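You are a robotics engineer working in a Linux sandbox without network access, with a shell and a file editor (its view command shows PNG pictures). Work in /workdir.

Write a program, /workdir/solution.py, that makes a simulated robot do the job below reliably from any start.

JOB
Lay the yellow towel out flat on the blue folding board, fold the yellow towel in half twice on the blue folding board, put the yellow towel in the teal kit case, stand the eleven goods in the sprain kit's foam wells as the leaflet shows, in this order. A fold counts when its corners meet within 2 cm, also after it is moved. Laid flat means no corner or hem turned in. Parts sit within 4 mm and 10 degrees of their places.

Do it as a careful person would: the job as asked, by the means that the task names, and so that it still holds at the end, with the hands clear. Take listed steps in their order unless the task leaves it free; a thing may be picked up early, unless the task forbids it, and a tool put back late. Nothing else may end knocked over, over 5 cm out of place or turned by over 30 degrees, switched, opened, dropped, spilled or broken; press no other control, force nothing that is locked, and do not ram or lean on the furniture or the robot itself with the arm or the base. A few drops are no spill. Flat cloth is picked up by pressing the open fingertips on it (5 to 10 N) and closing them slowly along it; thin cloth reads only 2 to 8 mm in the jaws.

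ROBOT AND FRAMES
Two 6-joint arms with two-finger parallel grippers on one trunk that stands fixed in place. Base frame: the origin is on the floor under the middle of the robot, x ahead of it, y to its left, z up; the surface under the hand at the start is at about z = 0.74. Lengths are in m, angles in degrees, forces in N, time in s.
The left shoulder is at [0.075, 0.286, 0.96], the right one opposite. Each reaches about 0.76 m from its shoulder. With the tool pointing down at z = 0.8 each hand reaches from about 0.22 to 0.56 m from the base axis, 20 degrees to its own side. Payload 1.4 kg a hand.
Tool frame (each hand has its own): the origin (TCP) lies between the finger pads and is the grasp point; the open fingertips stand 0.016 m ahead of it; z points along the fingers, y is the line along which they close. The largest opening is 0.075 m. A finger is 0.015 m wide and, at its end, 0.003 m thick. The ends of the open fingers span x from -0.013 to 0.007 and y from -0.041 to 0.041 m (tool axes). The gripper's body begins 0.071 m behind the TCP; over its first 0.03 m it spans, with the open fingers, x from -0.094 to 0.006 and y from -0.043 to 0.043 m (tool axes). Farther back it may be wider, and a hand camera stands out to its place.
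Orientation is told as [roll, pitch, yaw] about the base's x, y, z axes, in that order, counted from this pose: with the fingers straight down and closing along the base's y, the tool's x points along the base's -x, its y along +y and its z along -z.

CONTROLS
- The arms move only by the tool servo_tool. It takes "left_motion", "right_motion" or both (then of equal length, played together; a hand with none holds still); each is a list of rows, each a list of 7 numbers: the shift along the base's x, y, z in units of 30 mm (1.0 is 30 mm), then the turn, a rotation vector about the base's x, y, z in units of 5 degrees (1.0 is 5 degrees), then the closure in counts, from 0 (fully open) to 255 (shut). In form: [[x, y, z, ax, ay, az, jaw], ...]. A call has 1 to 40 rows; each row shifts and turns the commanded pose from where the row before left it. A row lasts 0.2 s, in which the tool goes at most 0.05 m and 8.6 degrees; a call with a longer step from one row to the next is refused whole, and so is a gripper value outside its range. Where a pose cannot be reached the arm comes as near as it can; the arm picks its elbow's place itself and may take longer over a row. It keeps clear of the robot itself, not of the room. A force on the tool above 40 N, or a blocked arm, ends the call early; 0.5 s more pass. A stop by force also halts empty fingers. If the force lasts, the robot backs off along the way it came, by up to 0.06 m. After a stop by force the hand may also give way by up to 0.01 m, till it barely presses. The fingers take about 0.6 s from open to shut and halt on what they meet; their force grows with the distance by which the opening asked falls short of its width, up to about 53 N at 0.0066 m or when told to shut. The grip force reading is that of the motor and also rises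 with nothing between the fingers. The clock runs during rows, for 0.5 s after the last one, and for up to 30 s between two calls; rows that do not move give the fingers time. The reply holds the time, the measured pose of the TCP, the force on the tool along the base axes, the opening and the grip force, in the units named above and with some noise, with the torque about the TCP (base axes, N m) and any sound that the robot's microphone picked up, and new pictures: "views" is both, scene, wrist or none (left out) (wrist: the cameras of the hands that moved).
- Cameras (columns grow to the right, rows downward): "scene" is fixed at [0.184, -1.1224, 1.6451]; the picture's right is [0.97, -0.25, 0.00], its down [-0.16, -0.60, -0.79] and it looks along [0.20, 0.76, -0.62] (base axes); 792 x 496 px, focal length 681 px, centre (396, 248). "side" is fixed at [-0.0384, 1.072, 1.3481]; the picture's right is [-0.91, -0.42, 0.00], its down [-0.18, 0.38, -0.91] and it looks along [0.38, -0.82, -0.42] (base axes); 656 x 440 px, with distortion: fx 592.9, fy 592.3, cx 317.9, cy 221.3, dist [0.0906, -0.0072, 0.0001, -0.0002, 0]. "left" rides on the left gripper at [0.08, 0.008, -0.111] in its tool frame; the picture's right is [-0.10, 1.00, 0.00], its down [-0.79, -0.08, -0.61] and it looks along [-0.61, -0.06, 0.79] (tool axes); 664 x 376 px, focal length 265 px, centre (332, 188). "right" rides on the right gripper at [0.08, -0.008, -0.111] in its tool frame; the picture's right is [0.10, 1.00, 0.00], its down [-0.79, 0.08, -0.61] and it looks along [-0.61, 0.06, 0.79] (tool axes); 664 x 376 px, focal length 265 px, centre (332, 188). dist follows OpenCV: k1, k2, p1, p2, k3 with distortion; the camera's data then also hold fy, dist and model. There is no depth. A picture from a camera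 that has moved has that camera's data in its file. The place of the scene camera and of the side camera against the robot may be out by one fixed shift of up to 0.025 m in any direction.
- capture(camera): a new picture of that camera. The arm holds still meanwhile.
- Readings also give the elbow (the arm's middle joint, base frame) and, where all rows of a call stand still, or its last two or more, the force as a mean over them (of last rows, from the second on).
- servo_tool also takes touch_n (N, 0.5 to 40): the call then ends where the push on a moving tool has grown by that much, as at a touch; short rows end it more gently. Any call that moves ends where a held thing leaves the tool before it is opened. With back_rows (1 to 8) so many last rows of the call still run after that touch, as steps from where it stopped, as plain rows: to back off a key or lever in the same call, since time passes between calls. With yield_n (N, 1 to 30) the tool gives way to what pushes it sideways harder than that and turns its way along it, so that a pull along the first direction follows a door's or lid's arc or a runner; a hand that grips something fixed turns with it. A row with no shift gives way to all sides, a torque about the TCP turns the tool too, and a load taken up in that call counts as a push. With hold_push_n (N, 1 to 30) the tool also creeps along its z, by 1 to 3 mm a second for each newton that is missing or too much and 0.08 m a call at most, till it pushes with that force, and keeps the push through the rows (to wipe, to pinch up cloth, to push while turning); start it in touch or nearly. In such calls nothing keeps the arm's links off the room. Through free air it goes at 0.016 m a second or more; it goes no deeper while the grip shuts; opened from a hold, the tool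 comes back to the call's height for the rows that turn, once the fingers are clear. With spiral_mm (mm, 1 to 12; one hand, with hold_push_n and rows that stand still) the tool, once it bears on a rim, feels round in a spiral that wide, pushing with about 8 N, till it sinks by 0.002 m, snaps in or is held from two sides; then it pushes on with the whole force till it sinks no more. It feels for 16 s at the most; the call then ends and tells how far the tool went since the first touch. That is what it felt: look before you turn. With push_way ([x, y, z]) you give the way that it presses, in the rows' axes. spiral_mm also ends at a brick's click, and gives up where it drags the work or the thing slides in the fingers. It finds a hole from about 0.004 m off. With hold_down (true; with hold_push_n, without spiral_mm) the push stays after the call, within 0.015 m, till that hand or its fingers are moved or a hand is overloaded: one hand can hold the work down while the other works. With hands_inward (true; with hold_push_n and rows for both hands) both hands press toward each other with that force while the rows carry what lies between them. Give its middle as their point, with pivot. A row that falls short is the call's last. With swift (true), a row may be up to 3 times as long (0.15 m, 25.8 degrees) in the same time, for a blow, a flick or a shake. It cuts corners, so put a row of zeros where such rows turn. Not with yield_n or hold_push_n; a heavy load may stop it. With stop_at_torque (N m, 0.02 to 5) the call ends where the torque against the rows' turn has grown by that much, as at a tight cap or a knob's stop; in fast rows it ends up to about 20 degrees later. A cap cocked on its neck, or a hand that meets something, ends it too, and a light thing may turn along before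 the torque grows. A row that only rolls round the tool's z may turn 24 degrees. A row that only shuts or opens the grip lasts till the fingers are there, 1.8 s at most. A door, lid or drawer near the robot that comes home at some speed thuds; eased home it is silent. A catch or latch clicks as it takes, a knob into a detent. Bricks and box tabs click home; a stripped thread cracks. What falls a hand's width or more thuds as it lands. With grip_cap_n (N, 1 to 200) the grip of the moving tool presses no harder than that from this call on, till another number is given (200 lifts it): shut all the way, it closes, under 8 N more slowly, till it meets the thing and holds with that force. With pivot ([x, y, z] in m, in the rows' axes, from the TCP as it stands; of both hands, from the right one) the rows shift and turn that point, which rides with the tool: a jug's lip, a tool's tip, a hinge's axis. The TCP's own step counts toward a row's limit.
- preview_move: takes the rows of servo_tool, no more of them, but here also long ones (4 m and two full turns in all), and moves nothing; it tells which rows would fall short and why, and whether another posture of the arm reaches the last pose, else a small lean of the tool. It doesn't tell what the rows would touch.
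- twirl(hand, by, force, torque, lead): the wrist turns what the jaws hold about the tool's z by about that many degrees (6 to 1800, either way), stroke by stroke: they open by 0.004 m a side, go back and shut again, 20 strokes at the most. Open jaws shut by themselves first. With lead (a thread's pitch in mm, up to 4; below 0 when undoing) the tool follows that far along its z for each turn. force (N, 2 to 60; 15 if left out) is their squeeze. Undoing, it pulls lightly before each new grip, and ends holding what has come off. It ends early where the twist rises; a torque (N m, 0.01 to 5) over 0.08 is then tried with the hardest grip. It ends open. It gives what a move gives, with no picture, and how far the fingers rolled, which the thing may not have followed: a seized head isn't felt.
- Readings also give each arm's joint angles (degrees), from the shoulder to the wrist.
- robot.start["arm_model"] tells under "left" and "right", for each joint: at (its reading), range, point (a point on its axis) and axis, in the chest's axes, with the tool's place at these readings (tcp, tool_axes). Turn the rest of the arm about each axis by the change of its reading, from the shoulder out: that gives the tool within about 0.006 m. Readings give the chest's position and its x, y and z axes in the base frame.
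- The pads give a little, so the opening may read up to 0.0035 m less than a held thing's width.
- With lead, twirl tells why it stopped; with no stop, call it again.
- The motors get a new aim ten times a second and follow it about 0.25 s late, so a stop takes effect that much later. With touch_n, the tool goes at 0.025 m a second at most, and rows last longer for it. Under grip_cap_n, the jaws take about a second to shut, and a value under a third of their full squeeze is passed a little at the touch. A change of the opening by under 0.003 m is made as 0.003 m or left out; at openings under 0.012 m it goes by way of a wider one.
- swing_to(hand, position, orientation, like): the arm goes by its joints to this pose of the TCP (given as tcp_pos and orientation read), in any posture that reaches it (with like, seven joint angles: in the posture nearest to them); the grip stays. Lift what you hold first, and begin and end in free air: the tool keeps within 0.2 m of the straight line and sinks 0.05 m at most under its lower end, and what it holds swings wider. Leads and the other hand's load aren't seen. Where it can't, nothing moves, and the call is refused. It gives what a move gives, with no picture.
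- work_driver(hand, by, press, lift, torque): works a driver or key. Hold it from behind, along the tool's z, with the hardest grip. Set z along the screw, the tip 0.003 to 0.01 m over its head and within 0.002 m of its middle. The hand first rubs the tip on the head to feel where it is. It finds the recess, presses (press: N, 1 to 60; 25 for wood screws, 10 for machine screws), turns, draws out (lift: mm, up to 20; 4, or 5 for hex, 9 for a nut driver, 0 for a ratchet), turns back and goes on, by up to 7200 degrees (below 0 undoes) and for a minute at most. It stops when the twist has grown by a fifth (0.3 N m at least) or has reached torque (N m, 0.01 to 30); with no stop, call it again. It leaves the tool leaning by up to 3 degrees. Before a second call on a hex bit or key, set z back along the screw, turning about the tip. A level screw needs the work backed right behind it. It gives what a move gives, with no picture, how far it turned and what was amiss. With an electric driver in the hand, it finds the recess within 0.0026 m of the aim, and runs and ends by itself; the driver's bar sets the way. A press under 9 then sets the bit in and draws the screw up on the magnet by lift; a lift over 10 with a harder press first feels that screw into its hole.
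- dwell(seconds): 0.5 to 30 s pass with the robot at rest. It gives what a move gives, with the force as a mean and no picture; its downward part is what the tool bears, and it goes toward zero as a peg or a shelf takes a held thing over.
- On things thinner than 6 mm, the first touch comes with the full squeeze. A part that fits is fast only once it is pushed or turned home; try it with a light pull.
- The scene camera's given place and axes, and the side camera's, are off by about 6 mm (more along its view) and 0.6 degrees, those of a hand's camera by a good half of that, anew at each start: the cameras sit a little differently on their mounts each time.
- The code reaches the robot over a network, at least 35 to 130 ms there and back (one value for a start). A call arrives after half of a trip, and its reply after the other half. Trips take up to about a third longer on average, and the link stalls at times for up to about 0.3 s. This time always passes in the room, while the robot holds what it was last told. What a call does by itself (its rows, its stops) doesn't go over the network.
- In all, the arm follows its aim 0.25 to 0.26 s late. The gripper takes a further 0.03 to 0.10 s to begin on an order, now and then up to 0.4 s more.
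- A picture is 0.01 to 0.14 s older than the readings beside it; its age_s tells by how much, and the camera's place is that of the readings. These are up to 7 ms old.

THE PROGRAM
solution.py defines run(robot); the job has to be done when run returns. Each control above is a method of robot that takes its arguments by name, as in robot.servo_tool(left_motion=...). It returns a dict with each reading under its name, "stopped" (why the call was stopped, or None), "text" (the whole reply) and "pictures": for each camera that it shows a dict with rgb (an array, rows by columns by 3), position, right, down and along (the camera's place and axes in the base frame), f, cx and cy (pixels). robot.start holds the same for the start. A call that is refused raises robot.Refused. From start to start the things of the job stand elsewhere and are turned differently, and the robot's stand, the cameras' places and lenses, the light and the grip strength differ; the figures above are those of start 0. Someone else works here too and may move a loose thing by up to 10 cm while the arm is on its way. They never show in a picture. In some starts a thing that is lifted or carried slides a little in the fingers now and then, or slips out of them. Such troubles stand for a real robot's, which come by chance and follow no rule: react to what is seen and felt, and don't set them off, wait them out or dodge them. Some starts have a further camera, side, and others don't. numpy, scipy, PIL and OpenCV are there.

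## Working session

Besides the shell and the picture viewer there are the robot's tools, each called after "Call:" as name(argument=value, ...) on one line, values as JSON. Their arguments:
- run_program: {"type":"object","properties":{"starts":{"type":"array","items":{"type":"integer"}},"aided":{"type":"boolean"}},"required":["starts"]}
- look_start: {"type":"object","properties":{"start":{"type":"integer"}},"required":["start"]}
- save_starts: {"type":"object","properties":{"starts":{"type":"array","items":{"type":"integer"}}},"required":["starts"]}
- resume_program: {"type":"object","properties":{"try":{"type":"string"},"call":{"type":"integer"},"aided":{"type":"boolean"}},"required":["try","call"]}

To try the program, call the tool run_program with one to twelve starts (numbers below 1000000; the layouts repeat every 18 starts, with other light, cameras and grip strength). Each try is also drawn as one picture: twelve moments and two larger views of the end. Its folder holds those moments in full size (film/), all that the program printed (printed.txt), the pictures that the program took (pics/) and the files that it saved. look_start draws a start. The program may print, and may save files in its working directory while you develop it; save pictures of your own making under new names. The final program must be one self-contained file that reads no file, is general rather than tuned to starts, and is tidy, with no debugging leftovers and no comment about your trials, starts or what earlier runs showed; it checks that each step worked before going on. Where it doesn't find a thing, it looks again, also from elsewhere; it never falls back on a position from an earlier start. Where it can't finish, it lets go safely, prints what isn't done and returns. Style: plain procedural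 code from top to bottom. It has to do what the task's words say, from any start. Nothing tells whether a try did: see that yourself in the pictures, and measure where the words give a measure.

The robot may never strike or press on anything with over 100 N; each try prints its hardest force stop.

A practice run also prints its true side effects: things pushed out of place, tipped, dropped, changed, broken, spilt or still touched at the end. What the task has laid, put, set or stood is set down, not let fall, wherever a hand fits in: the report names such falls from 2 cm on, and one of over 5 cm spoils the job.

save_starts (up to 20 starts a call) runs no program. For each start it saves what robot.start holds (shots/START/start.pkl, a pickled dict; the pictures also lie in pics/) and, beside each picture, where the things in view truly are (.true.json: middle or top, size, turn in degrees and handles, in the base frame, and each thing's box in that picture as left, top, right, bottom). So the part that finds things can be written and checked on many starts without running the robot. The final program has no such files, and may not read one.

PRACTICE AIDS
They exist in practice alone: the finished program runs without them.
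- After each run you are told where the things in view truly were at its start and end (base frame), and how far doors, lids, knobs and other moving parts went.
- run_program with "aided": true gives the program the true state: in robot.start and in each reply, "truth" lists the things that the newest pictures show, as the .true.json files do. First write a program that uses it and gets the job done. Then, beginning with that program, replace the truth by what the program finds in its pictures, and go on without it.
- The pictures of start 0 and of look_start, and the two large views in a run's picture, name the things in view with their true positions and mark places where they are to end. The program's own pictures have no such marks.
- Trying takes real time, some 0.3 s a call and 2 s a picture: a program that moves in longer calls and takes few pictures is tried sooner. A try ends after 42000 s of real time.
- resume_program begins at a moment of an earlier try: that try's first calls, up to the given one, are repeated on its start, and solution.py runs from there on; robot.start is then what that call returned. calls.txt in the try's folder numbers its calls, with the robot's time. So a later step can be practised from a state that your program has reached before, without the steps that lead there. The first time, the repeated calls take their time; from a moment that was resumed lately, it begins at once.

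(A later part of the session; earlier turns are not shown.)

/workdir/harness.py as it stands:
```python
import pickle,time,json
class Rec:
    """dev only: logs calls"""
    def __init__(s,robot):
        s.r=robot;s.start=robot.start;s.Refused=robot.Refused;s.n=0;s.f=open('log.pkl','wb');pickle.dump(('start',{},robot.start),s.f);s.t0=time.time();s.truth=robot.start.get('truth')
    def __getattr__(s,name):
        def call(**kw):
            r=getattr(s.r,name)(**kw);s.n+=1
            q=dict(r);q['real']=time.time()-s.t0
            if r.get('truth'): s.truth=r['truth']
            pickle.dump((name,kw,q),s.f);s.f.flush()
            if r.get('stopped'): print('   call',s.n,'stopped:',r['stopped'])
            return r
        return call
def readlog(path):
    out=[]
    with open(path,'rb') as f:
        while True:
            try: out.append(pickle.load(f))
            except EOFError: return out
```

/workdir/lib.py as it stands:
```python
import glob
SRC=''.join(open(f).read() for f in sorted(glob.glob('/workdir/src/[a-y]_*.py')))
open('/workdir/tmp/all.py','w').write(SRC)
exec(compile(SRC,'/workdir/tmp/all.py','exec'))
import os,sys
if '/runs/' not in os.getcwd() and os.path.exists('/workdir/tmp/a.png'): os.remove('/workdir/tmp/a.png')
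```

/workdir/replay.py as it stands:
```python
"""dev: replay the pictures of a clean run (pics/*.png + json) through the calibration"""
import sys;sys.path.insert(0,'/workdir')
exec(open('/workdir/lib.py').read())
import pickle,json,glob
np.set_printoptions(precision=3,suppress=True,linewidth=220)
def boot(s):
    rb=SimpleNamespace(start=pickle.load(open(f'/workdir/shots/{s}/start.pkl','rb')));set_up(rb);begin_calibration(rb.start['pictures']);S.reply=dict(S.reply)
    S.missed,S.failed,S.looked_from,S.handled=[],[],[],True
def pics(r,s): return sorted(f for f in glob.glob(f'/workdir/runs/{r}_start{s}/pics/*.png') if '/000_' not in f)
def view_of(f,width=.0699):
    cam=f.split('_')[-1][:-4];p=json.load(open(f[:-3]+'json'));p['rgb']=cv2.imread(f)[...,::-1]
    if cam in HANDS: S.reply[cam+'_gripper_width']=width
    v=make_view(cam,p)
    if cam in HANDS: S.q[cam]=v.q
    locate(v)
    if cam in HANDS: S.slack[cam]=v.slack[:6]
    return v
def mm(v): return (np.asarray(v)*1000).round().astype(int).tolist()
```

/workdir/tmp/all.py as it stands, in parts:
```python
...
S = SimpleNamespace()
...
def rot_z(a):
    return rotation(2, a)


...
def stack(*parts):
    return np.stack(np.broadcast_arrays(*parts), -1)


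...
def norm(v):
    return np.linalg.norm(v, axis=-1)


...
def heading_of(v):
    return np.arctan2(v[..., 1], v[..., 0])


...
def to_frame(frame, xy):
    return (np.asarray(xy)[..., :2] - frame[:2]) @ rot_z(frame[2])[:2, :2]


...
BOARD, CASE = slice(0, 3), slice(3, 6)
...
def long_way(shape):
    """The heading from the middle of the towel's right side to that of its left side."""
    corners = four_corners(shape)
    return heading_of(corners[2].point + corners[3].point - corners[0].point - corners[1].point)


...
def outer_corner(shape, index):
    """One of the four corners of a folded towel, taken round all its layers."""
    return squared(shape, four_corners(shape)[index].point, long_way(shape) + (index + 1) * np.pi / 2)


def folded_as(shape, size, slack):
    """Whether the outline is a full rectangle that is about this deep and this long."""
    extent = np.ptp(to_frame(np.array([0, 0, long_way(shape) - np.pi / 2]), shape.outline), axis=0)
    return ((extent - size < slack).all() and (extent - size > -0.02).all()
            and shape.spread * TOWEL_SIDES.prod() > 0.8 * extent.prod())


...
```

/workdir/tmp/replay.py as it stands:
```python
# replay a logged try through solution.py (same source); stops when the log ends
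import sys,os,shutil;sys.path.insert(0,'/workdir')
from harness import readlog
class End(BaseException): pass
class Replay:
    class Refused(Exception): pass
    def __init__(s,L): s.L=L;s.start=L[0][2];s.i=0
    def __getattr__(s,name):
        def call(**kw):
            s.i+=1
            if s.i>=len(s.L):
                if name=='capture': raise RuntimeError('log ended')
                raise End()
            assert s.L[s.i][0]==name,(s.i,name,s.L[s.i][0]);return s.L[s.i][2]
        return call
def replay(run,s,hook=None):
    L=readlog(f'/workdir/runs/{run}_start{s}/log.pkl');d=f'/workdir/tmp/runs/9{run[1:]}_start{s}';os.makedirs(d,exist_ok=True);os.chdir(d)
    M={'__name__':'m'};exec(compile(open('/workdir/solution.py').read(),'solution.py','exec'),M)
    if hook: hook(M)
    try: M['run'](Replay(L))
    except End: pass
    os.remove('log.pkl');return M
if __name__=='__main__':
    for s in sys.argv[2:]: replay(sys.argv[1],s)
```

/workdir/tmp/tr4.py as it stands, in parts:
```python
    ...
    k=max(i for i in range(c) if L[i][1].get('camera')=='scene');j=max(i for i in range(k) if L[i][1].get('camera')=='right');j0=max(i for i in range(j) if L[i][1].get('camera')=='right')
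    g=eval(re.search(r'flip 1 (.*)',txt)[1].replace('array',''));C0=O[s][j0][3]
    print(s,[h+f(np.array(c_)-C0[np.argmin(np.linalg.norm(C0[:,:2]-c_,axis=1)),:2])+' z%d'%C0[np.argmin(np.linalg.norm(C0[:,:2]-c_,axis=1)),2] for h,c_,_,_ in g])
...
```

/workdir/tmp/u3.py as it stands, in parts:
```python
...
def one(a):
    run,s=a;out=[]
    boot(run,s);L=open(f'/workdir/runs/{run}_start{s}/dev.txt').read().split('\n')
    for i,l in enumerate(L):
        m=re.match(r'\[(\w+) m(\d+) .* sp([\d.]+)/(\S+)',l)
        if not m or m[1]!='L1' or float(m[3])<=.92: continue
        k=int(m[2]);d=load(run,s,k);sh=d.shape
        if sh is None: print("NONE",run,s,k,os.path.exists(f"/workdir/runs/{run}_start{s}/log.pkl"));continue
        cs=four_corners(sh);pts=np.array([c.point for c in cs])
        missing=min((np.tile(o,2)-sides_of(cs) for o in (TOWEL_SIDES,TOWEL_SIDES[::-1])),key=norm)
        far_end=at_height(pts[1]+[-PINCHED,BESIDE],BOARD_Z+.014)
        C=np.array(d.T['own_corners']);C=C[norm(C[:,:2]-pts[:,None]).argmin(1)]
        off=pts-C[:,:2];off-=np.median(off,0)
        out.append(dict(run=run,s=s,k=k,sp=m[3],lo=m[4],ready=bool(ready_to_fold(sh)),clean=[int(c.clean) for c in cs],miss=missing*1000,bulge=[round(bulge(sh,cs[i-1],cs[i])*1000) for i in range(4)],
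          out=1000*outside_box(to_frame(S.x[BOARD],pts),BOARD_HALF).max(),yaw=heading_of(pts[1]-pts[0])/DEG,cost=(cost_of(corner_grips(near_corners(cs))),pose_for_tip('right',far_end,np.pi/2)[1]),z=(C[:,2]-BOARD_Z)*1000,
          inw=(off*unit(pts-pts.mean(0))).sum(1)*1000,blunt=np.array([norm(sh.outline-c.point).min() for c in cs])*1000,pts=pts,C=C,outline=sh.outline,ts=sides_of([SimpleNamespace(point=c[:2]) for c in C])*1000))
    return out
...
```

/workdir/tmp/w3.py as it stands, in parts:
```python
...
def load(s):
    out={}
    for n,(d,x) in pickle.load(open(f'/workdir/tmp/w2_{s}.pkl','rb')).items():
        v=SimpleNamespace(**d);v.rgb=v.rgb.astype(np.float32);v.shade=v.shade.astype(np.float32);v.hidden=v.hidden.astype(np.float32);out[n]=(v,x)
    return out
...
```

```bash
cd /workdir && cat > tmp/w8.py <<'E'
exec(open('/workdir/replay.py').read())
boot(136)
rows=pickle.load(open('/workdir/tmp/w6.pkl','rb'));out=[];idx=None
def ends(sh,lo=.012,hi=.04):
    fr=np.r_[sh.outline.mean(0),long_way(sh)-np.pi/2];O=to_frame(fr,sh.outline);top=O[:,1].max()
    m=(O[:,1]<top-lo)&(O[:,1]>top-hi)&sh.clear
    return fr,np.median(O[m&(O[:,0]<0),0]),np.median(O[m&(O[:,0]>0),0]),to_frame(fr,outer_corner(sh,2).point)
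for r in rows:
    sh=r['shape'];S.x=r['x'];C=r['C']
    if r['layers']==1: idx=None;continue
    if r['layers']==2:
        o=np.argsort(C[:,1]);Rr=o[:2][np.argsort(C[o[:2],2])];L=o[2:][np.argsort(C[o[2:],2])];idx=[L[0],L[1],Rr[1],Rr[0]]
        fr,near,far,c=ends(sh);d2=far-near;under=to_frame(fr,C[idx[:2]])[:,0]-near;continue
    if idx is None or not folded_as(sh,r['size']/2,.022): continue
    fr,near,far,c=ends(sh);T=to_frame(fr,C[idx]);bay=sh.outline[:,1].mean()<S.x[BOARD][1]-.2
    gap=norm(T[:,None]-T).max();h=T[:,0].max()-T[:2,0].min();rng=np.ptp(T[:,0])
    e=np.array([bay/1000,gap,rng,h,T[2:,0].mean()-T[:2,0].mean(),c[0]-near-r['size'][0]/2,far-near-r['size'][0]/2,far-near-d2,T[:2,0].mean()-near-r['size'][0]/2,c[0]-T[:,0].max()])*1000;out.append(e)
    print(r['run'],r['s'],r['m'],e.round().astype(int),mm(T-c))
out=np.array(out);pickle.dump(out,open('/workdir/tmp/w8.pkl','wb'))
for b in (0,1):
    A=out[(out[:,0]==b)&(out[:,1]<32)];print(b,len(A),A.mean(0),A.std(0))
    for k in (5,6,7): print(k,'vs range',np.polyfit(A[:,k],A[:,2],1),(A[:,2]-np.polyval(np.polyfit(A[:,k],A[:,2],1),A[:,k])).std(),np.corrcoef(A[:,k],A[:,2])[0,1])
E
python3 tmp/w8.py 2>&1 | grep -v "^026\|^027" | tail -72
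```

```text
028 72 9 [ 1 12  5  5 -1 -8 -9 -1 -6 -4] [[4, -2], [-1, 2], [1, 1], [0, -10]]
028 73 7 [  0  22  14   4 -12  -9 -11  -2  -1 -11] [[11, -13], [7, -4], [-3, 5], [-3, -6]]
028 73 8 [  1  16  13   5  -8  -9 -14  -6  -9  -2] [[2, -5], [-2, -3], [-11, 4], [-6, -9]]
028 74 6 [ 0 23  5  3 -2 -4 -5 -2 -1 -5] [[5, -24], [2, -11], [0, -2], [4, -25]]
028 74 17 [ 0 17  3  2 -2 -4 -5  1 -1 -4] [[4, -15], [2, -9], [1, 0], [0, -17]]
028 74 18 [ 1 16  3  3  2 -4 -4  2 -7  0] [[-3, -7], [-3, -5], [-3, 0], [0, -16]]
028 75 8 [ 0 14 11 10 -5 -5 -5 -4 -2 -8] [[8, -9], [-2, 1], [0, 0], [-3, -2]]
028 75 9 [ 1 14  9  9 -1 -6 -7 -5 -5 -6] [[6, 4], [-3, -6], [0, -6], [0, -9]]
028 76 14 [ 0 17  8  8  5 -1 -2  4 -7 -1] [[-7, -13], [-4, -6], [1, 2], [-2, -15]]
028 76 15 [ 1 19 11 11  8  2  2  8 -7  1] [[-12, -14], [-7, -10], [-1, 2], [-1, -12]]
040 112 11 [ 0 24  7  1 -6 -4 -6 -2  1 -6] [[6, -10], [5, -5], [-1, 2], [-1, -22]]
040 112 20 [ 0 22 16  6 -5 -5 -5  2 -7 -1] [[-5, -9], [1, 0], [1, 1], [-14, -15]]
040 112 27 [ 0 19 15  6 -5 -4 -5  1 -5 -3] [[3, -6], [-3, 4], [2, 1], [-13, -11]]
040 112 28 [  1  13   9   8   4  -6  -6   0 -13  -1] [[-7, 0], [-8, 2], [1, 1], [-8, -9]]
040 113 9 [  0  21  20   3 -15  -7  -7   1   2 -11] [[11, -4], [7, 2], [-3, 2], [-9, -9]]
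040 113 19 [  0  25  19   5 -14  -6  -7   1   5 -13] [[13, -14], [8, -7], [-6, 2], [-1, -19]]
040 113 43 [  0  17  16   2 -12  -9 -10  -1  -1 -10] [[8, -8], [10, 0], [0, 2], [-6, -5]]
040 113 44 [  1  18  15   0 -12  -5 -11  -3  -2  -3] [[3, -5], [3, 1], [-6, 2], [-12, -9]]
040 114 12 [  0  28  20   4 -10  -7  -7   0  -7  -1] [[-3, -10], [1, -2], [-2, 4], [-19, -17]]
040 114 17 [  0  45  17  11   1 -13 -14  -7  -8 -15] [[7, -8], [4, -2], [-2, 1], [15, -40]]
040 114 18 [  1  48  21  14   3 -14 -15  -7  -6 -22] [[10, -10], [8, -4], [1, -1], [22, -44]]
040 115 8 [  0  19  15   4 -10  -5  -5  -3   3  -9] [[9, -9], [6, -2], [2, -6], [-6, -17]]
040 115 9 [ 1 23  6  4 -4 -9 -9 -7 -5 -6] [[6, -1], [2, 2], [1, -9], [-1, -21]]
040 116 10 [ 0 16  8  8  4 -4 -4  1 -7 -2] [[-6, 4], [1, 3], [1, 3], [2, -11]]
040 116 11 [  1  27  14  14   7  -5  -5   0 -12   0] [[-14, 6], [-1, -2], [-1, -1], [0, -16]]
040 116 16 [ 0 16  9  8 -2 -1 -2 -1 -4 -1] [[-7, -5], [1, 0], [-3, 2], [-8, -13]]
040 116 17 [  1  46  12  12   4 -23 -24 -23 -14 -15] [[3, -3], [13, -32], [15, -35], [9, -49]]
040 116 22 [ 0 24  8  8  2 -2 -2 -1 -6 -2] [[-1, -6], [-6, 1], [-6, -4], [2, -21]]
040 116 33 [ 0 18  4  4  1 -2 -3  2 -8  3] [[-3, -5], [-8, 1], [-5, 0], [-4, -17]]
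040 116 34 [ 1 15  5  5  4 -5 -5  0 -9  0] [[-2, -2], [-5, 1], [0, 1], [0, -13]]
040 117 16 [ 0 14  5  0 -4 -7 -7 -5 -3 -4] [[4, -9], [3, -1], [0, 0], [-1, -14]]
040 117 17 [  1  16   7   7   4 -10 -10  -7 -15   1] [[-8, 1], [-3, -3], [-3, 0], [-1, -13]]
040 118 6 [ 0 14  4  4  1 -5 -6 -4 -7 -1] [[-3, -12], [-2, -4], [1, -1], [-3, -15]]
040 118 7 [ 1 14  3  2  0 -9 -9 -7 -8 -2] [[0, -9], [1, -5], [2, -1], [-2, -14]]
040 119 6 [ 0 16 11  8 -2  2  1  2 -5  4] [[-11, -3], [-4, -1], [-4, -3], [-15, -13]]
040 119 7 [ 1 13  9  9  2 -5 -6 -6 -8 -2] [[-7, -5], [2, -3], [1, 0], [-2, -13]]
040 120 12 [ 0 13  7  4 -1 -4 -4  0 -2 -4] [[3, -7], [0, -1], [4, 2], [-3, -10]]
040 120 13 [ 1 11  3  3  1 -6 -7 -3 -8 -1] [[0, -2], [-2, 0], [1, 1], [-1, -10]]
040 121 15 [  0  19  12  12   1 -10 -13   1 -17   1] [[-1, -13], [-13, 1], [-7, -3], [-6, -17]]
040 121 28 [  0  27   8   8   2   1  -1   1 -11   8] [[-16, -22], [-8, 1], [-8, 4], [-12, -8]]
040 121 29 [  1  20   9   9   2  -5  -6  -4 -12   2] [[-12, -11], [-2, 5], [-4, 8], [-7, -5]]
040 122 15 [ 0 22  3  3  2 -1 -2  3 -3 -1] [[-1, -5], [-3, 3], [1, -1], [-1, -19]]
040 122 16 [  1  17   8   8   6  -6  -7  -2 -13   1] [[-9, -1], [-5, 1], [-1, -1], [-1, -16]]
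040 123 8 [  0  30  30   8 -19 -17 -16 -12  -8 -13] [[13, -8], [5, 1], [-2, 2], [-17, -10]]
040 123 13 [ 0 14 12 12  4  0 -2  3 -4 -4] [[-8, -7], [0, 2], [4, -2], [-4, -11]]
040 123 14 [  1  17  15  15   6  -5  -6  -1 -12  -3] [[-12, -7], [-2, 5], [3, 2], [-4, -7]]
0 74 [ 0.    18.713 11.056  4.646 -4.649 -3.863 -4.617  1.135 -2.931 -3.615] [ 0.     4.548  5.827  3.28   5.614  4.235  4.13  10.111  4.303  3.79 ]
5 vs range [-0.357  9.678] 5.628074492857057 -0.2592191065172207
6 vs range [-0.319  9.584] 5.676510974003573 -0.22598580886698466
7 vs range [-0.081 11.148] 5.7697942199636625 -0.1400906797341328
1 54 [ 1.    17.359  9.387  6.339 -0.805    nan    nan    nan    nan -1.983] [0.    4.374 4.682 4.122 5.016   nan   nan   nan   nan 3.564]
Traceback (most recent call last):
  File "/workdir/tmp/w8.py", line 22, in <module>
    for k in (5,6,7): print(k,'vs range',np.polyfit(A[:,k],A[:,2],1),(A[:,2]-np.polyval(np.polyfit(A[:,k],A[:,2],1),A[:,k])).std(),np.corrcoef(A[:,k],A[:,2])[0,1])
                                         ~~~~~~~~~~^^^^^^^^^^^^^^^^^
numpy.linalg.LinAlgError: SVD did not converge in Linear Least Squares
 ** On entry to DLASCL parameter number  4 had an illegal value
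 ** On entry to DLASCL parameter number  4 had an illegal value
 ** On entry to DLASCL parameter number  4 had an illegal value
 ** On entry to DLASCL parameter number  4 had an illegal value
 ** On entry to DLASCL parameter number  5 had an illegal value
 ** On entry to DLASCL parameter number  4 had an illegal value
```

```bash
cd /workdir && cat > tmp/w9.py <<'E'
exec(open('/workdir/replay.py').read())
boot(136)
rows=pickle.load(open('/workdir/tmp/w6.pkl','rb'));out=[];idx=None
for r in rows:
    sh=r['shape'];S.x=r['x'];C=r['C']
    if r['layers']==1: idx=None;continue
    if r['layers']==2:
        o=np.argsort(C[:,1]);Rr=o[:2][np.argsort(C[o[:2],2])];L=o[2:][np.argsort(C[o[2:],2])];idx=[L[0],L[1],Rr[1],Rr[0]];prev=None;continue
    if idx is None: continue
    fr=np.r_[sh.outline.mean(0),long_way(sh)-np.pi/2];T=to_frame(fr,C[idx]);bay=sh.outline[:,1].mean()<S.x[BOARD][1]-.2
    if not bay: prev=(fr,T);continue
    if prev is None: continue
    d=(T-T[3])-(prev[1]-prev[1][3]);mv=to_frame(prev[0],fr[:2]);g=lambda T:norm(T[:,None]-T).max()
    out.append(np.r_[mv*1000,np.degrees(fr[2]-prev[0][2]),np.degrees(S.x[CASE][2]-prev[0][2]),d[:3].ravel()*1000,g(prev[1])*1000,g(T)*1000]);print(r['run'],r['s'],r['m'],out[-1].round().astype(int))
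A=np.array(out);A=A[A[:,-1]<35];print(A.mean(0),A.std(0));print(np.corrcoef(A.T)[:4].round(2))
E
python3 tmp/w9.py
```

```text
026 12 16 [-125 -375   -5   -6   -3    2   -1    2   -2    1   14   14]
026 14 10 [-143 -330   -8  -13    4   23   -1    4   -2   -1   19   26]
026 15 17 [-147 -401    3    5  -11    4   -8    2   -6    1   25   25]
026 16 10 [-122 -407    9    9   -9    9   -8    5   -6    2   32   26]
026 17 10 [-206 -353   -4   -5   -7    1   -5   -4   -3   -4   34   31]
026 19 8 [-126 -424   13   11   -7    1   -7   -2   -5    0   20   20]
026 23 20 [-131 -365    5    7   -3    7   -2    2    6   -4    9   12]
026 24 13 [-124 -346   -5   -3   -9    7   -7    1   -6    1   23   17]
026 27 10 [-141 -410   -2    3   -9    8   -4    1   -4   -1   19   16]
026 28 17 [ -96 -390   -1   -1   -5   13  -10   -1   -7    2   21   15]
026 29 7 [-198 -365    8    0   -7    9   -5   -3   -4   -3   15   13]
026 31 7 [-100 -366    9    7   -1    8   -1   -3   -2    0   14   13]
027 36 14 [-114 -395    8    2    3   13   -3    4    2   -4   18   26]
027 36 28 [-102 -402    2    2   -1   -5   -2   -4   -1   -2   15   16]
027 37 7 [-212 -364   -4    0   -5    0   -2   -6   -3   -1   15   14]
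027 37 16 [-110 -420   13   15   -8    4   -8    3   -6    1   17   17]
027 38 13 [-160 -359  -13   -7   -9    8   -7    5   -5    2   19   19]
027 38 19 [ -72 -389   13    9  -10    7   -6    3   -7    2   15   17]
027 39 7 [-231 -363    7   -1    1    4   -1   -3   -3   -2   15   13]
027 39 16 [-200 -382    1    3   -8    5   -9    1   -8    1   21   20]
027 39 25 [-241 -352    2   -1   -3   -5    0   -5   -1   -3   16   18]
027 40 14 [-171 -399    7   -1   -8   16  -11    8   -9    3   15   13]
027 40 23 [-191 -350  -10   -5   -3   16   -2    2    3    2   17   14]
027 41 8 [-186 -379    1    0  -12   11   -6   -1   -4   -2   18   20]
027 41 30 [-142 -391    6    5   -5    6   -4    5   -5    1   13   15]
027 42 20 [-164 -335  -10  -12    0    5   -2    2    2   -1   18   17]
027 44 22 [-187 -381    4    0    1    4    1   -1    1   -2   17   16]
027 45 17 [-141 -426    1    1  -11   11   -7    6   -7    1   18   22]
027 45 32 [-234 -381   -9  -11  -10    7   -9    3   -5    0   16   16]
027 46 10 [ -96 -383    0    1   -4   13   -2    5   -1    1   16   18]
028 65 13 [-212 -386    3   -1   -9   20   -6    6   -4    7   14   24]
028 65 20 [-216 -366   -4   -4    0    7   -1    6    0    2   13   17]
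028 66 10 [-171 -346  -15  -12   -2    6   -1    0    0   -1   16   15]
028 68 11 [ -92 -392  -10   -6   -6    0   -4   -1    0   -1   19   16]
028 69 22 [-177 -387    2    1   -6    6   -6    4   -4    3   13   12]
028 70 9 [-134 -405    1    2   -7    2   -8    0   -5    0   16   14]
028 71 11 [-131 -419   -4    6   -4    1   -3   -1   -3   -2   18   18]
028 72 9 [-106 -412   -2    3   -4   -1   -2   -3   -3    2   15   12]
028 73 8 [-134 -415   12   11   -5   11   -6    4   -4    2   22   16]
028 74 18 [-158 -346   -9   -7   -6    7   -4    3   -3   -1   17   16]
028 75 9 [-196 -364    5    3   -6   19   -4    0   -3    1   14   14]
028 76 15 [-170 -394    1    2   -6   -4   -5   -7   -4   -2   17   19]
040 112 28 [-130 -402    1    6  -15    4   -9   -3   -6   -2   19   13]
040 113 44 [-192 -374    6    0    1    8   -2    6   -1    5   17   18]
040 114 18 [-104 -354    2    1   -5    2   -3    1   -4    2   45   48]
040 115 9 [-190 -389    6    0   -9   12   -8    8   -6    1   19   23]
040 116 11 [-208 -367    1    0   -6    8   -1    0   -1    1   16   27]
040 116 17 [-193 -362    9    2   -7   37   -5    3    1   -2   16   46]
040 116 34 [-175 -412    2    5   -3   -1   -1   -4    1   -3   18   15]
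040 117 17 [-136 -435    5    3  -12    9   -7   -3   -4   -1   14   16]
040 118 7 [-111 -374   -1    0    1    2    1   -2   -1    0   14   14]
040 119 7 [-186 -391    3    3   -7   -1   -6   -3   -7    2   16   13]
040 120 13 [-128 -363   -9   -8   -5    5   -3    1   -5    0   13   11]
040 121 29 [ -93 -419    8   10   -2    8    0    0   -2    0   27   20]
040 122 16 [ -92 -411  -10   -8   -8    1   -3   -6   -2   -3   22   17]
040 123 14 [-180 -371  -12   -1   -4   -4   -3    0   -2    1   14   17]
[-154.285 -383.727    0.426    0.428   -5.3      6.235   -4.265    0.664   -3.06     0.015   17.571   17.359] [42.411 24.847  7.025  6.043  4.029  6.189  3.043  3.708  2.895  2.157  4.417  4.374]
[[ 1.   -0.42  0.14  0.32 -0.01 -0.04 -0.05 -0.01 -0.06 -0.    0.13 -0.11]
 [-0.42  1.   -0.49 -0.66  0.38  0.17  0.38  0.03  0.36 -0.11 -0.16 -0.01]
 [ 0.14 -0.49  1.    0.83 -0.07  0.13 -0.21  0.1  -0.24  0.11  0.04  0.07]
 [ 0.32 -0.66  0.83  1.   -0.2  -0.11 -0.22 -0.05 -0.23  0.09  0.11 -0.01]]
```

```bash
cd /workdir && cat > tmp/mc.py <<'E'
import numpy as np
rng=np.random.default_rng(0);N=200000
n=lambda m,s:m+s*rng.standard_t(6,N)*.85
nm=lambda v:np.linalg.norm(v,axis=-1)
def world(mu,sd=6,dy=2):
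    st=n(12.6,2.3);sx=n(-1,6);L0=np.c_[n(3.2,3.5),n(-8.4,2.5)];L1=np.zeros((N,2));ok1=np.hypot(st,sx)+n(0,2)<19
    m=L0[:,0]/2+n(mu,sd);y=n(dy,4.2)
    L2=np.c_[m+sx/2+n(.5,2),y];L3=np.c_[m-sx/2+n(-.5,2),y-(25-st)+n(0,3.6)]
    A=np.stack([L0,L1,L2,L3],1);c=n(-3,2.6);B=A.copy()
    B[:,0]+=np.c_[c+n(-2.3,3),n(5,3)+rng.exponential(4,N)-3];B[:,1]+=np.c_[c+n(-1.2,1.7),n(.7,3.3)];B[:,2]+=np.c_[c,n(0,2.2)]
    return ok1,A,B
gap=lambda X:nm(X[:,:,None]-X[:,None]).max((1,2))
e2=lambda s:np.c_[n(0,s),n(0,s)]
def report(name,ok1,A,B,a2,a3):
    acc=ok1&a2&a3;bad=(gap(A)>20)|(gap(B)>20)
    print('%-34s s2 %.2f s3 %.2f all %.2f  fail %.3f (bay %.3f)  mean bay gap %.1f'%(name,a2[ok1].mean(),a3[ok1&a2].mean(),acc.mean(),bad[acc].mean(),(gap(B)>20)[acc].mean(),gap(B)[acc].mean()))
for mu,sd in((1,6),(-1.5,6),(-3,6),(-4.5,6),(-3,5)):
    ok1,A,B=world(mu,sd);print('mu',mu,sd,'ok1',ok1.mean().round(2),'true ok',((gap(A)<20)&(gap(B)<20))[ok1].mean().round(2))
    oA=A.max(1)+e2(1.2);oB=B.max(1)+e2(1.2);tA=A[:,3]-oA+e2(1);tB=B[:,3]-oB+e2(1);tB[:,1]+=1.5;tA[:,1]+=1.5
    env=A[:,:2].max(1);cov=env+e2(3.7)+[-4,-9]-oA
    report('now',ok1,A,B,np.max([nm(tA),nm(cov),nm(cov-tA)-4],0)<18.6,nm(tB)<16.6)
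    near=np.minimum(A[:,:2,0].mean(1),A[:,2:,0].mean(1))+n(0,2.3)-oA[:,0]
    hid=np.c_[np.minimum(.7*(near-1.5)+.3*cov[:,0],0),cov[:,1]]
    for g2,g3 in((18.6,16.6),(17.5,16.6),(17,15.5),(16,15)):
        a2=np.max([nm(tA),nm(hid),nm(hid-tA)],0)<g2
        hb=np.c_[np.minimum(hid[:,0]-tA[:,0]+tB[:,0]-4.5,0),-2+0*near]
        report(' new %g %g'%(g2,g3),ok1,A,B,a2,np.max([nm(tB),nm(hb),nm(hb-tB)],0)<g3)
E
python3 tmp/mc.py
```

```text
mu 1 6 ok1 0.92 true ok 0.58
now                                s2 0.64 s3 0.75 all 0.44  fail 0.164 (bay 0.141)  mean bay gap 16.0
 new 18.6 16.6                     s2 0.65 s3 0.62 all 0.37  fail 0.099 (bay 0.077)  mean bay gap 15.2
 new 17.5 16.6                     s2 0.56 s3 0.65 all 0.34  fail 0.092 (bay 0.074)  mean bay gap 15.1
 new 17 15.5                       s2 0.52 s3 0.57 all 0.27  fail 0.072 (bay 0.056)  mean bay gap 14.7
 new 16 15                         s2 0.42 s3 0.56 all 0.22  fail 0.062 (bay 0.049)  mean bay gap 14.4
mu -1.5 6 ok1 0.92 true ok 0.6
now                                s2 0.65 s3 0.75 all 0.45  fail 0.144 (bay 0.112)  mean bay gap 15.6
 new 18.6 16.6                     s2 0.65 s3 0.66 all 0.39  fail 0.097 (bay 0.069)  mean bay gap 15.0
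 new 17.5 16.6                     s2 0.56 s3 0.69 all 0.35  fail 0.089 (bay 0.066)  mean bay gap 14.9
 new 17 15.5                       s2 0.51 s3 0.61 all 0.29  fail 0.071 (bay 0.050)  mean bay gap 14.5
 new 16 15                         s2 0.42 s3 0.60 all 0.23  fail 0.059 (bay 0.042)  mean bay gap 14.2
mu -3 6 ok1 0.92 true ok 0.6
now                                s2 0.64 s3 0.75 all 0.44  fail 0.139 (bay 0.101)  mean bay gap 15.4
 new 18.6 16.6                     s2 0.63 s3 0.67 all 0.39  fail 0.097 (bay 0.065)  mean bay gap 14.9
 new 17.5 16.6                     s2 0.54 s3 0.70 all 0.35  fail 0.088 (bay 0.063)  mean bay gap 14.8
 new 17 15.5                       s2 0.49 s3 0.62 all 0.28  fail 0.072 (bay 0.048)  mean bay gap 14.4
 new 16 15                         s2 0.40 s3 0.61 all 0.23  fail 0.061 (bay 0.042)  mean bay gap 14.1
mu -4.5 6 ok1 0.92 true ok 0.59
now                                s2 0.62 s3 0.75 all 0.43  fail 0.142 (bay 0.095)  mean bay gap 15.3
 new 18.6 16.6                     s2 0.60 s3 0.68 all 0.38  fail 0.100 (bay 0.063)  mean bay gap 14.9
 new 17.5 16.6                     s2 0.51 s3 0.71 all 0.33  fail 0.089 (bay 0.059)  mean bay gap 14.8
 new 17 15.5                       s2 0.47 s3 0.64 all 0.27  fail 0.074 (bay 0.046)  mean bay gap 14.3
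 new 16 15                         s2 0.38 s3 0.62 all 0.22  fail 0.063 (bay 0.039)  mean bay gap 14.1
mu -3 5 ok1 0.92 true ok 0.63
now                                s2 0.67 s3 0.75 all 0.46  fail 0.126 (bay 0.092)  mean bay gap 15.2
 new 18.6 16.6                     s2 0.66 s3 0.68 all 0.42  fail 0.091 (bay 0.062)  mean bay gap 14.9
 new 17.5 16.6                     s2 0.57 s3 0.71 all 0.37  fail 0.083 (bay 0.060)  mean bay gap 14.8
 new 17 15.5                       s2 0.52 s3 0.64 all 0.31  fail 0.067 (bay 0.045)  mean bay gap 14.3
 new 16 15                         s2 0.43 s3 0.62 all 0.24  fail 0.057 (bay 0.039)  mean bay gap 14.1
```

```bash
cd /workdir && grep -h '"left": (-0.00' runs/02[678]_start*/solution.py tmp/src_0*/e_towel.py 2>/dev/null | sort | uniq -c; ls -d tmp/src_*; cat > tmp/w10.py <<'E'
exec(open('/workdir/replay.py').read())
import re
boot(136)
rows=pickle.load(open('/workdir/tmp/w6.pkl','rb'));out=[];prev=None
def depths(sh):
    fr=np.r_[sh.outline.mean(0),long_way(sh)-np.pi/2];O=to_frame(fr,sh.outline);d=[]
    for i,y in ((1,O[:,1].min()+.03),(2,O[:,1].max()-.03)):
        b=O[(abs(O[:,1]-y)<.02)&sh.clear];near=np.percentile(b[b[:,0]<0,0],30) if (b[:,0]<0).any() else np.nan
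        d.append(to_frame(fr,outer_corner(sh,i).point)[0]-near)
    return np.array(d)
for r in rows:
    sh=r['shape'];S.x=r['x'];C=r['C']
    if r['layers']==1: prev=None;continue
    if r['layers']==2:
        o=np.argsort(C[:,1]);Rr=o[:2][np.argsort(C[o[:2],2])];L=o[2:][np.argsort(C[o[2:],2])];idx=[L[0],L[1],Rr[1],Rr[0]];prev=r;continue
    if prev is None or sh.outline[:,1].mean()<S.x[BOARD][1]-.2: continue
    t=open(r['f'].rsplit('/',1)[0]+'/dev.txt').read();t=t[t.index('[L2 m%d '%prev['m']):t.index('[L4 m%d '%r['m'])]
    if 'flip 2' not in t: continue
    cl=re.findall(r'close l ([\d.]+) t(\d+) s(-?\d+),(-?\d+)',t)[-1];(h,c,sp,goal),=eval(re.search(r'flip 2 (.*)',t)[1].replace('array',''))
    e=re.search(r'\nend (.*?\)\])',t);(_,tip,g2),=eval(e[1].replace('array',''))
    psh=prev['shape'];fr=np.r_[psh.outline.mean(0),long_way(psh)-np.pi/2];T=to_frame(fr,C[idx]);d=depths(psh)*1000
    loc=lambda p:to_frame(fr,np.array(p)/1000)*1000
    sc=[loc(outer_corner(psh,i).point*1000) for i in (1,2)]
    aim=(loc(tip)-loc(g2))[0]-(loc(np.array(c)+sp)-loc(c))[0]
    out.append([(T[2:,0].mean()-T[:2,0].mean())*1000,aim,d[0]-d[1],float(cl[3]),float(cl[1]),loc(c)[0]-sc[0][0],loc(g2)[0]-sc[1][0],np.degrees(fr[2]),prev['size'][0]*1000-288,int(r['run'])])
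    prev=None
A=np.array(out);A=A[np.isfinite(A).all(1)&(abs(A[:,2])<20)];print(len(A));print(A.mean(0),A.std(0));y=A[:,0]-A[:,1]
names='aim depthdiff slide tilt closeshift midshift yaw size'.split()
for r in np.unique(A[:,-1]): m=A[:,-1]==r;print(r,m.sum(),A[m,:3].mean(0),y[m].mean(),y[m].std())
print(dict(zip(names,np.corrcoef(np.c_[y,A[:,1:9]].T)[0,1:].round(2))))
for cols in ([2],[2,3],[2,5,6],[2,3,5,6],[2,3,4,5,6,7,8]):
    X=np.c_[np.ones(len(A)),A[:,cols]];b=np.linalg.lstsq(X,y,rcond=None)[0];res=y-X@b;se=np.sqrt(np.diag(np.linalg.inv(X.T@X))*res.var())
    print([names[c-1] for c in cols],b.round(2),se.round(2),'sd %.1f of %.1f'%(res.std(),y.std()))
E
python3 tmp/w10.py
```

```text
      1          {"right": (-0.011, 0.008), "left": (-0.001, 0.008)})
      1          {"right": (-0.0125, 0.0125), "left": (-0.001, 0.0115)})
      1     flip({"left": grip}, {"left": goal}, 2, {"left": (-0.0055, -0.0055)})
      1     flip({"left": grip}, {"left": goal}, 2, {"left": (-0.007, -0.002)})
      1     flip({"left": grip}, {"left": goal}, 2, {"left": (-0.007, 0)})
      4     flip({"left": grip}, {"left": goal}, 2, {"left": (-0.0075, -0.0035)})
tmp/src_026
tmp/src_027
tmp/src_028
tmp/src_029
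tmp/src_030
tmp/src_035
tmp/src_040
tmp/src_042
tmp/src_ctx10
tmp/src_ctx5
tmp/src_ctx9
77
[-4.707  1.404  1.809 -1.987 14.753 -0.119  2.708 -0.465  1.61  30.792] [ 5.759  3.027  3.802  2.78   5.937  0.809  2.431  3.876 10.768  5.856]
26.0 12 [-6.688 -0.17   3.382] -6.517541864759821 4.224435203049183
27.0 25 [-5.633 -0.802  1.389] -4.831585813055348 5.524921506543199
28.0 18 [-3.074  2.154  1.058] -5.228540010295637 6.211821373228299
40.0 22 [-3.91   4.154  2.043] -8.064231006080231 7.497364609428051
{'aim': np.float64(-0.41), 'depthdiff': np.float64(-0.51), 'slide': np.float64(0.46), 'tilt': np.float64(-0.34), 'closeshift': np.float64(0.11), 'midshift': np.float64(0.34), 'yaw': np.float64(-0.24), 'size': np.float64(0.1)}
['depthdiff'] [-4.58 -0.85] [0.68 0.16] sd 5.4 of 6.3
['depthdiff', 'slide'] [-3.57 -0.65  0.69] [0.73 0.17 0.23] sd 5.1 of 6.3
['depthdiff', 'closeshift', 'midshift'] [-7.57 -1.02  0.08  1.22] [0.79 0.14 0.65 0.22] sd 4.6 of 6.3
['depthdiff', 'slide', 'closeshift', 'midshift'] [-6.73 -0.89  0.38 -0.05  1.1 ] [0.91 0.15 0.21 0.64 0.23] sd 4.5 of 6.3
['depthdiff', 'slide', 'tilt', 'closeshift', 'midshift', 'yaw', 'size'] [-7.54 -0.9   0.44  0.06 -0.06  1.13 -0.08 -0.04] [1.85 0.16 0.3  0.14 0.64 0.24 0.15 0.05] sd 4.4 of 6.3
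```

```bash
cd /workdir && cat > tmp/w11.py <<'E'
exec(open('/workdir/replay.py').read())
import re
boot(136)
rows=pickle.load(open('/workdir/tmp/w6.pkl','rb'));out={'l':[],'r':[]};prev=None
ev=lambda s:eval(s.replace('array',''))
for r in rows:
    C=r['C']*1000
    if r['layers']==1: prev=r;continue
    if r['layers']!=2 or prev is None or prev['s']!=r['s']: prev=None;continue
    t=open(r['f'].rsplit('/',1)[0]+'/dev.txt').read();t=t[t.index('[L1 m%d '%prev['m']):t.index('[L2 m%d '%r['m'])];p=prev;prev=None
    if 'flip 1' not in t or '\nmid' not in t: continue
    F={h:(np.array(c),np.array(sp),np.array(g)) for h,c,sp,g in ev(re.search(r'flip 1 (.*)',t)[1])}
    e=re.search(r'\nend (.*?\)\]) (.*)',t);E={h:(np.array(a),np.array(b)) for h,a,b in ev(e[1])};EC=np.array(ev(e[2]),float)
    B=p['C']*1000;A=np.array(ev(re.findall(r'after (.*)',t)[-1]),float);M={m[0]:m for m in ev(re.search(r'\nmid (.*)',t)[1])}
    way=heading_of(sum(F[h][2]-F[h][0] for h in F));W=rot_z(way)[:2,:2];loc=lambda v:np.asarray(v,float)[:2]@W
    for h in 'lr':
        c,sp,g=F[h];i=norm(B[:,:2]-c).argmin();j=norm(B[:,:2]-g).argmin();tip,g2=E[h]
        cl=re.findall(h+r' ([\d.]+) t(\d+) s(-?\d+),(-?\d+) z(-?\d+)',t)[-1]
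        aim=loc(tip[:2]-g)-loc(sp)*[-1,1]
        out[h].append([*loc(C[i]-C[j]),*aim,*loc(g2-g),*loc(sp),*map(float,cl),g[0],loc(g-c)[0],tip[2]-746,*loc(C[j]-B[j]),*loc(g-B[j,:2]),*loc(c-B[i,:2]),C[i,2]-746,int(r['run'])])
names='x y aimx aimy midx midy spx spy open tilt s1 s2 z reach depth endz dragx dragy goalerrx goalerry cornerx cornery height run'.split()
for h in 'rl':
    A=np.array(out[h]);A=A[abs(A[:,0])<30];print(h,len(A));print(' '.join('%s %.1f±%.1f'%a for a in zip(names,A.mean(0),A.std(0))))
    for k in (0,1):
        y=A[:,k]-A[:,2+k];print('  ',names[k],'sd',y.std().round(1),{n:round(float(c),2) for n,c in zip(names[2:],np.corrcoef(np.c_[y,A[:,2:]].T)[0,1:]) if abs(c)>.25})
    for r in np.unique(A[:,-1]): m=A[:,-1]==r;print('  ',r,m.sum(),A[m,:6].mean(0).round(1),A[m,:2].std(0).round(1))
    for cols in (['aimx','midx'],['aimx','midx','s1','s2'],['aimx','midx','tilt','reach','depth','endz','open','z','spx','spy']):
        X=np.c_[np.ones(len(A)),A[:,[names.index(c) for c in cols]]];y=A[:,0];b=np.linalg.lstsq(X,y,rcond=None)[0];res=y-X@b;se=np.sqrt(np.diag(np.linalg.inv(X.T@X))*res.var())
        print('  ',' '.join('%s %.2f±%.2f'%a for a in zip(['1']+cols,b,se)),'sd %.1f of %.1f'%(res.std(),y.std()))
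pickle.dump((names,out),open('/workdir/tmp/w11.pkl','wb'))
E
python3 tmp/w11.py
```

```text
r 82
x 6.5±7.4 y 10.6±3.7 aimx -11.9±6.1 aimy 12.4±2.9 midx -1.8±2.2 midy 0.0±0.3 spx 30.4±1.8 spy 12.1±3.6 open 4.4±1.0 tilt 12.9±4.9 s1 -3.0±2.2 s2 0.9±1.3 z 1.7±1.2 reach 563.0±23.7 depth 286.2±11.3 endz 15.1±2.1 dragx -8.8±4.9 dragy -2.4±2.1 goalerrx 2.6±2.9 goalerry 0.8±2.0 cornerx 0.4±1.6 cornery 3.7±2.0 height 16.6±4.5 run 30.8±5.9
   x sd 7.9 {'aimx': -0.47, 'midx': -0.41, 'open': 0.25, 'dragx': -0.27, 'run': 0.42}
   y sd 4.2 {'aimx': 0.26, 'aimy': -0.49, 'dragy': -0.31, 'goalerrx': -0.29, 'goalerry': 0.37}
   26.0 15 [13.4 11.6 -1.3  9.9 -2.3  0.1] [4.2 4.2]
   27.0 25 [  3.7   8.3 -12.1  10.4  -1.3  -0.1] [6.8 3.8]
   28.0 18 [  3.4  11.1 -14.9  14.6  -1.6  -0. ] [5.8 2.7]
   40.0 24 [  7.3  12.1 -16.1  14.4  -2.2   0.1] [7.4 2.8]
   1 10.78±1.62 aimx 0.52±0.13 midx -1.03±0.35 sd 6.6 of 7.4
   1 8.86±2.05 aimx 0.52±0.13 midx -0.97±0.35 s1 -0.52±0.34 s2 0.49±0.57 sd 6.5 of 7.4
   1 -22.92±26.03 aimx 0.61±0.12 midx -1.16±0.35 tilt 0.07±0.15 reach -0.02±0.03 depth 0.17±0.07 endz -0.26±0.34 open 2.21±0.74 z 0.84±0.60 spx -0.59±0.41 spy 0.55±0.22 sd 6.0 of 7.4
l 82
x -0.6±4.8 y 6.0±3.9 aimx -1.4±3.6 aimy 9.4±3.5 midx -2.8±3.3 midy 0.7±2.6 spx 26.7±1.5 spy -18.9±2.1 open 4.0±1.1 tilt 7.9±1.5 s1 -2.5±2.6 s2 0.1±1.2 z 0.5±0.7 reach 560.2±22.2 depth 286.7±10.6 endz 15.7±1.5 dragx 1.1±5.5 dragy 2.5±2.8 goalerrx 1.1±3.5 goalerry 2.5±3.0 cornerx 0.4±1.7 cornery 0.4±1.8 height 14.0±5.3 run 30.8±5.9
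   x sd 6.1 {'aimx': -0.62, 'midx': -0.54, 'depth': 0.41, 'dragx': -0.51, 'dragy': 0.36, 'goalerrx': 0.25}
   y sd 4.5 {'aimx': 0.32, 'aimy': -0.56, 'midx': 0.27, 'midy': -0.61, 'dragy': -0.41, 'goalerrx': 0.3, 'goalerry': 0.7, 'height': 0.4}
   26.0 15 [ 1.4  6.8 -0.1  7.6 -2.2  0.7] [4.9 2.7]
   27.0 25 [ 0.3  3.1 -2.1  7.5 -2.9  1. ] [4.3 3.5]
   28.0 18 [-3.3  7.5 -3.5 11.  -3.8  0.8] [3.4 2.6]
   40.0 24 [-0.9  7.3  0.2 11.2 -2.3  0.4] [5.3 3.9]
   1 -0.86±0.79 aimx 0.04±0.29 midx -0.10±0.32 sd 4.8 of 4.8
   1 -0.52±0.86 aimx 0.11±0.30 midx -0.21±0.34 s1 0.24±0.22 s2 0.23±0.47 sd 4.8 of 4.8
   1 -32.71±21.98 aimx 0.66±0.32 midx -0.57±0.34 tilt 0.40±0.37 reach -0.02±0.02 depth 0.23±0.05 endz -1.17±0.40 open 0.53±0.45 z 0.80±0.76 spx -0.27±0.33 spy 0.20±0.26 sd 4.2 of 4.8
```

```bash
cd /workdir && cat > tmp/w12.py <<'E'
exec(open('/workdir/replay.py').read())
import re
boot(136)
rows=pickle.load(open('/workdir/tmp/w6.pkl','rb'));out={'l':[],'r':[]};prev=None
ev=lambda s:eval(s.replace('array',''))
for r in rows:
    C=r['C']*1000
    if r['layers']==1: prev=r;continue
    if r['layers']!=2 or prev is None or prev['s']!=r['s']: prev=None;continue
    t=open(r['f'].rsplit('/',1)[0]+'/dev.txt').read();t=t[t.index('[L1 m%d '%prev['m']):t.index('[L2 m%d '%r['m'])];p=prev;prev=None
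    if 'flip 1' not in t or '\nmid' not in t or r['run'] not in('028','040'): continue
    F={h:(np.array(c),np.array(sp),np.array(g)) for h,c,sp,g in ev(re.search(r'flip 1 (.*)',t)[1])}
    e=re.search(r'\nend (.*?\)\]) (.*)',t);E={h:(np.array(a),np.array(b)) for h,a,b in ev(e[1])};EC=np.array(ev(e[2]),float)
    B=p['C']*1000;A=np.array(ev(re.findall(r'after (.*)',t)[-1]),float);M={m[0]:m for m in ev(re.search(r'\nmid (.*)',t)[1])}
    way=heading_of(sum(F[h][2]-F[h][0] for h in F));W=rot_z(way)[:2,:2];loc=lambda v:np.asarray(v,float)[:2]@W
    for h in 'rl':
        c,sp,g=F[h];i=norm(B[:,:2]-c).argmin();j=norm(B[:,:2]-g).argmin();tip,g2=E[h];MC=np.array(M[h][2],float)
        seen=loc(np.array(M[h][1])-MC[j,:2])[0] if M[h][1] else np.nan
        out[h].append([loc(C[i]-C[j])[0],loc(g-c)[0],loc(g-B[j,:2])[0],loc(A[j]-B[j])[0],loc(MC[j]-A[j])[0],loc(EC[j]-MC[j])[0],loc(C[j]-EC[j])[0],seen,*loc(EC[i,:2]-tip[:2]),EC[i,2],loc(C[i,:2]-tip[:2])[0]-loc(sp)[0],C[i,2]-746,MC[i,2]])
names='split depth goalerr pinch up down release seenerr endx endy endz d height midz'.split();print(names)
for h in 'rl':
    A=np.array(out[h]);A=A[np.argsort(A[:,0])]
    if h=='r': print('\n'.join(' '.join('%5.0f'%x for x in a) for a in A))
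    print(h,np.nanmean(A,0).round(1),np.nanstd(A,0).round(1),np.isnan(A[:,7]).mean());print(np.corrcoef(np.nan_to_num(A).T)[0].round(2))
E
python3 tmp/w12.py
```

```text
['split', 'depth', 'goalerr', 'pinch', 'up', 'down', 'release', 'seenerr', 'endx', 'endy', 'endz', 'd', 'height', 'midz']
   -5   296     6    -2    -2    -0    -3   nan    -4    -9    15    -6    21   112
   -4   295    -1    -6     0    -3    -9     3     4    -8    12    -3    22   114
   -3   295     2    -3    -1     4   -10     3    -6    -6    33     1    10   125
   -3   275     1    -4    -2    -7    -9     1    -5    -8    26    -7    13   113
   -2   278     3    -4    -1    -3     0     3    -1    -6    17     3    20   100
   -2   294     2    -5     0     0    -7     1    -1   -15    14     5    21   112
   -2   297     7    -2     0    -3   -10     8    -1   -12    15   -10    17   109
   -1   289     1    -0     0    -3    -2   nan     4   -15    15     7    20   110
   -1   273     5    -2     0     0     2     6     1   -14    18     9    19   108
   -0   267     4     1     0    -1     0     2    -3   -10    15    11    18   101
   -0   295    -0    -6     0     0    -7    -0    -3    -8    14     5    22   106
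   -0   293    -0    -4     0     0    -0     2    -5   -14    17     8    24   117
    1   296     2    -4     0    -1    -2     9   -10   -13    36     3    10   134
    1   269     7     0     0    -1     1     1    -8   -16    13     7    13   101
    1   296     6    -3     0    -5    -6     9     1    -9    12    -4    20   107
    2   299     6    -7     0    -4    -7     6    -5   -11    28     1    16   132
    2   273     1    -4    -1     5    -7     8    -1    -8    12     6    18    95
    3   273    -0    -4    -1     3    -3     2    -0    -7    16    15    19   106
    3   291    -2    -9     0    -0    -8     1    -3   -12    12     7    26   109
    3   289    -1    -1     0     0    -9   nan    -2   -19    11    10    21   103
    3   265     2     0    -1     4    -5     2    -2    -9    14    12    14   102
    5   279     2    -4    -1    -2    -3     2    -4    -7    20     7    18   104
    5   293     1    -4     0    -0    -9     2    -4   -15    11     8    21   108
    6   295    -3    -8     0    -0    -1     3    -3   -23    14    14    18   102
    6   292     6    -4     0    -1    -3    11   -13    -1    34     3    18   130
    6   273    -2    -8     0     0     0     5    -7   -15    13    15    15   109
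    7   278     4    -6     0    -1    -2     4    -4   -13    17     8    14   102
    8   294     2    -3     0    -0    -2     5    -2    -8    14    15    19   104
    8   296     2    -6    -1     0    -5     8    -3   -14    11     8    22   109
    8   285     0     1     0     1    -6     2    -8   -19    13    17    16   104
   10   301     3    -6    -2     0   -15     3    -9   -14    12     9    18   101
   11   279     5    -6     0    -8     3    10    -6    -6    30     8     8   112
   12   274     1    -5     0    -1    -1     2    -3   -11    18    19    17    97
   12   298     5    -8     1     1    -6     5     2    -8    16    15    22   108
   13   301     6    -5     0    -1    -3     4     0   -12    18    18    17   114
   14   271     5    -4    -3    -3    -1    11    -5   -14    24     9     8   106
   15   292     4    -6    -2     1    -8    10    -1   -13    11     9    24   107
   16   298     7    -4    -2    -0    -5   nan    -8   -14     9    13    18   109
   17   274    -1   -10     0    -1    -5     6    -5   -10    12    17    17    99
   19   298     9    -3     0     0    -8     7    -0   -11    11    17    20   110
   20   277     3    -7     0    -1     1     8     2   -16    17    26     9   104
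   21   296     1    -8     0     0    -2     3    -7   -10    12    30    12   109
r [  5.6 286.8   2.7  -4.4  -0.5  -0.7  -4.4   4.7  -3.3 -11.5  16.7   8.7  17.5 108.7] [ 7.  10.9  2.9  2.6  0.8  2.5  3.9  3.1  3.6  4.1  6.7  8.1  4.3  8.5] 0.09523809523809523
[ 1.    0.05  0.17 -0.41 -0.02  0.06  0.12  0.33 -0.1  -0.14 -0.2   0.78 -0.23 -0.23]
l [ -1.9 287.2   1.3  -4.5   1.2   5.5   0.8   1.2  -0.8  14.   23.6   1.1  13.4 116.4] [ 4.8 10.4  3.9  3.3  1.4  4.   1.7  3.2  2.3  3.7  8.5  5.8  5.6 10.5] 0.0
[ 1.    0.35  0.1  -0.13  0.31 -0.4   0.12  0.16 -0.13 -0.09  0.1   0.41  0.08  0.34]
```

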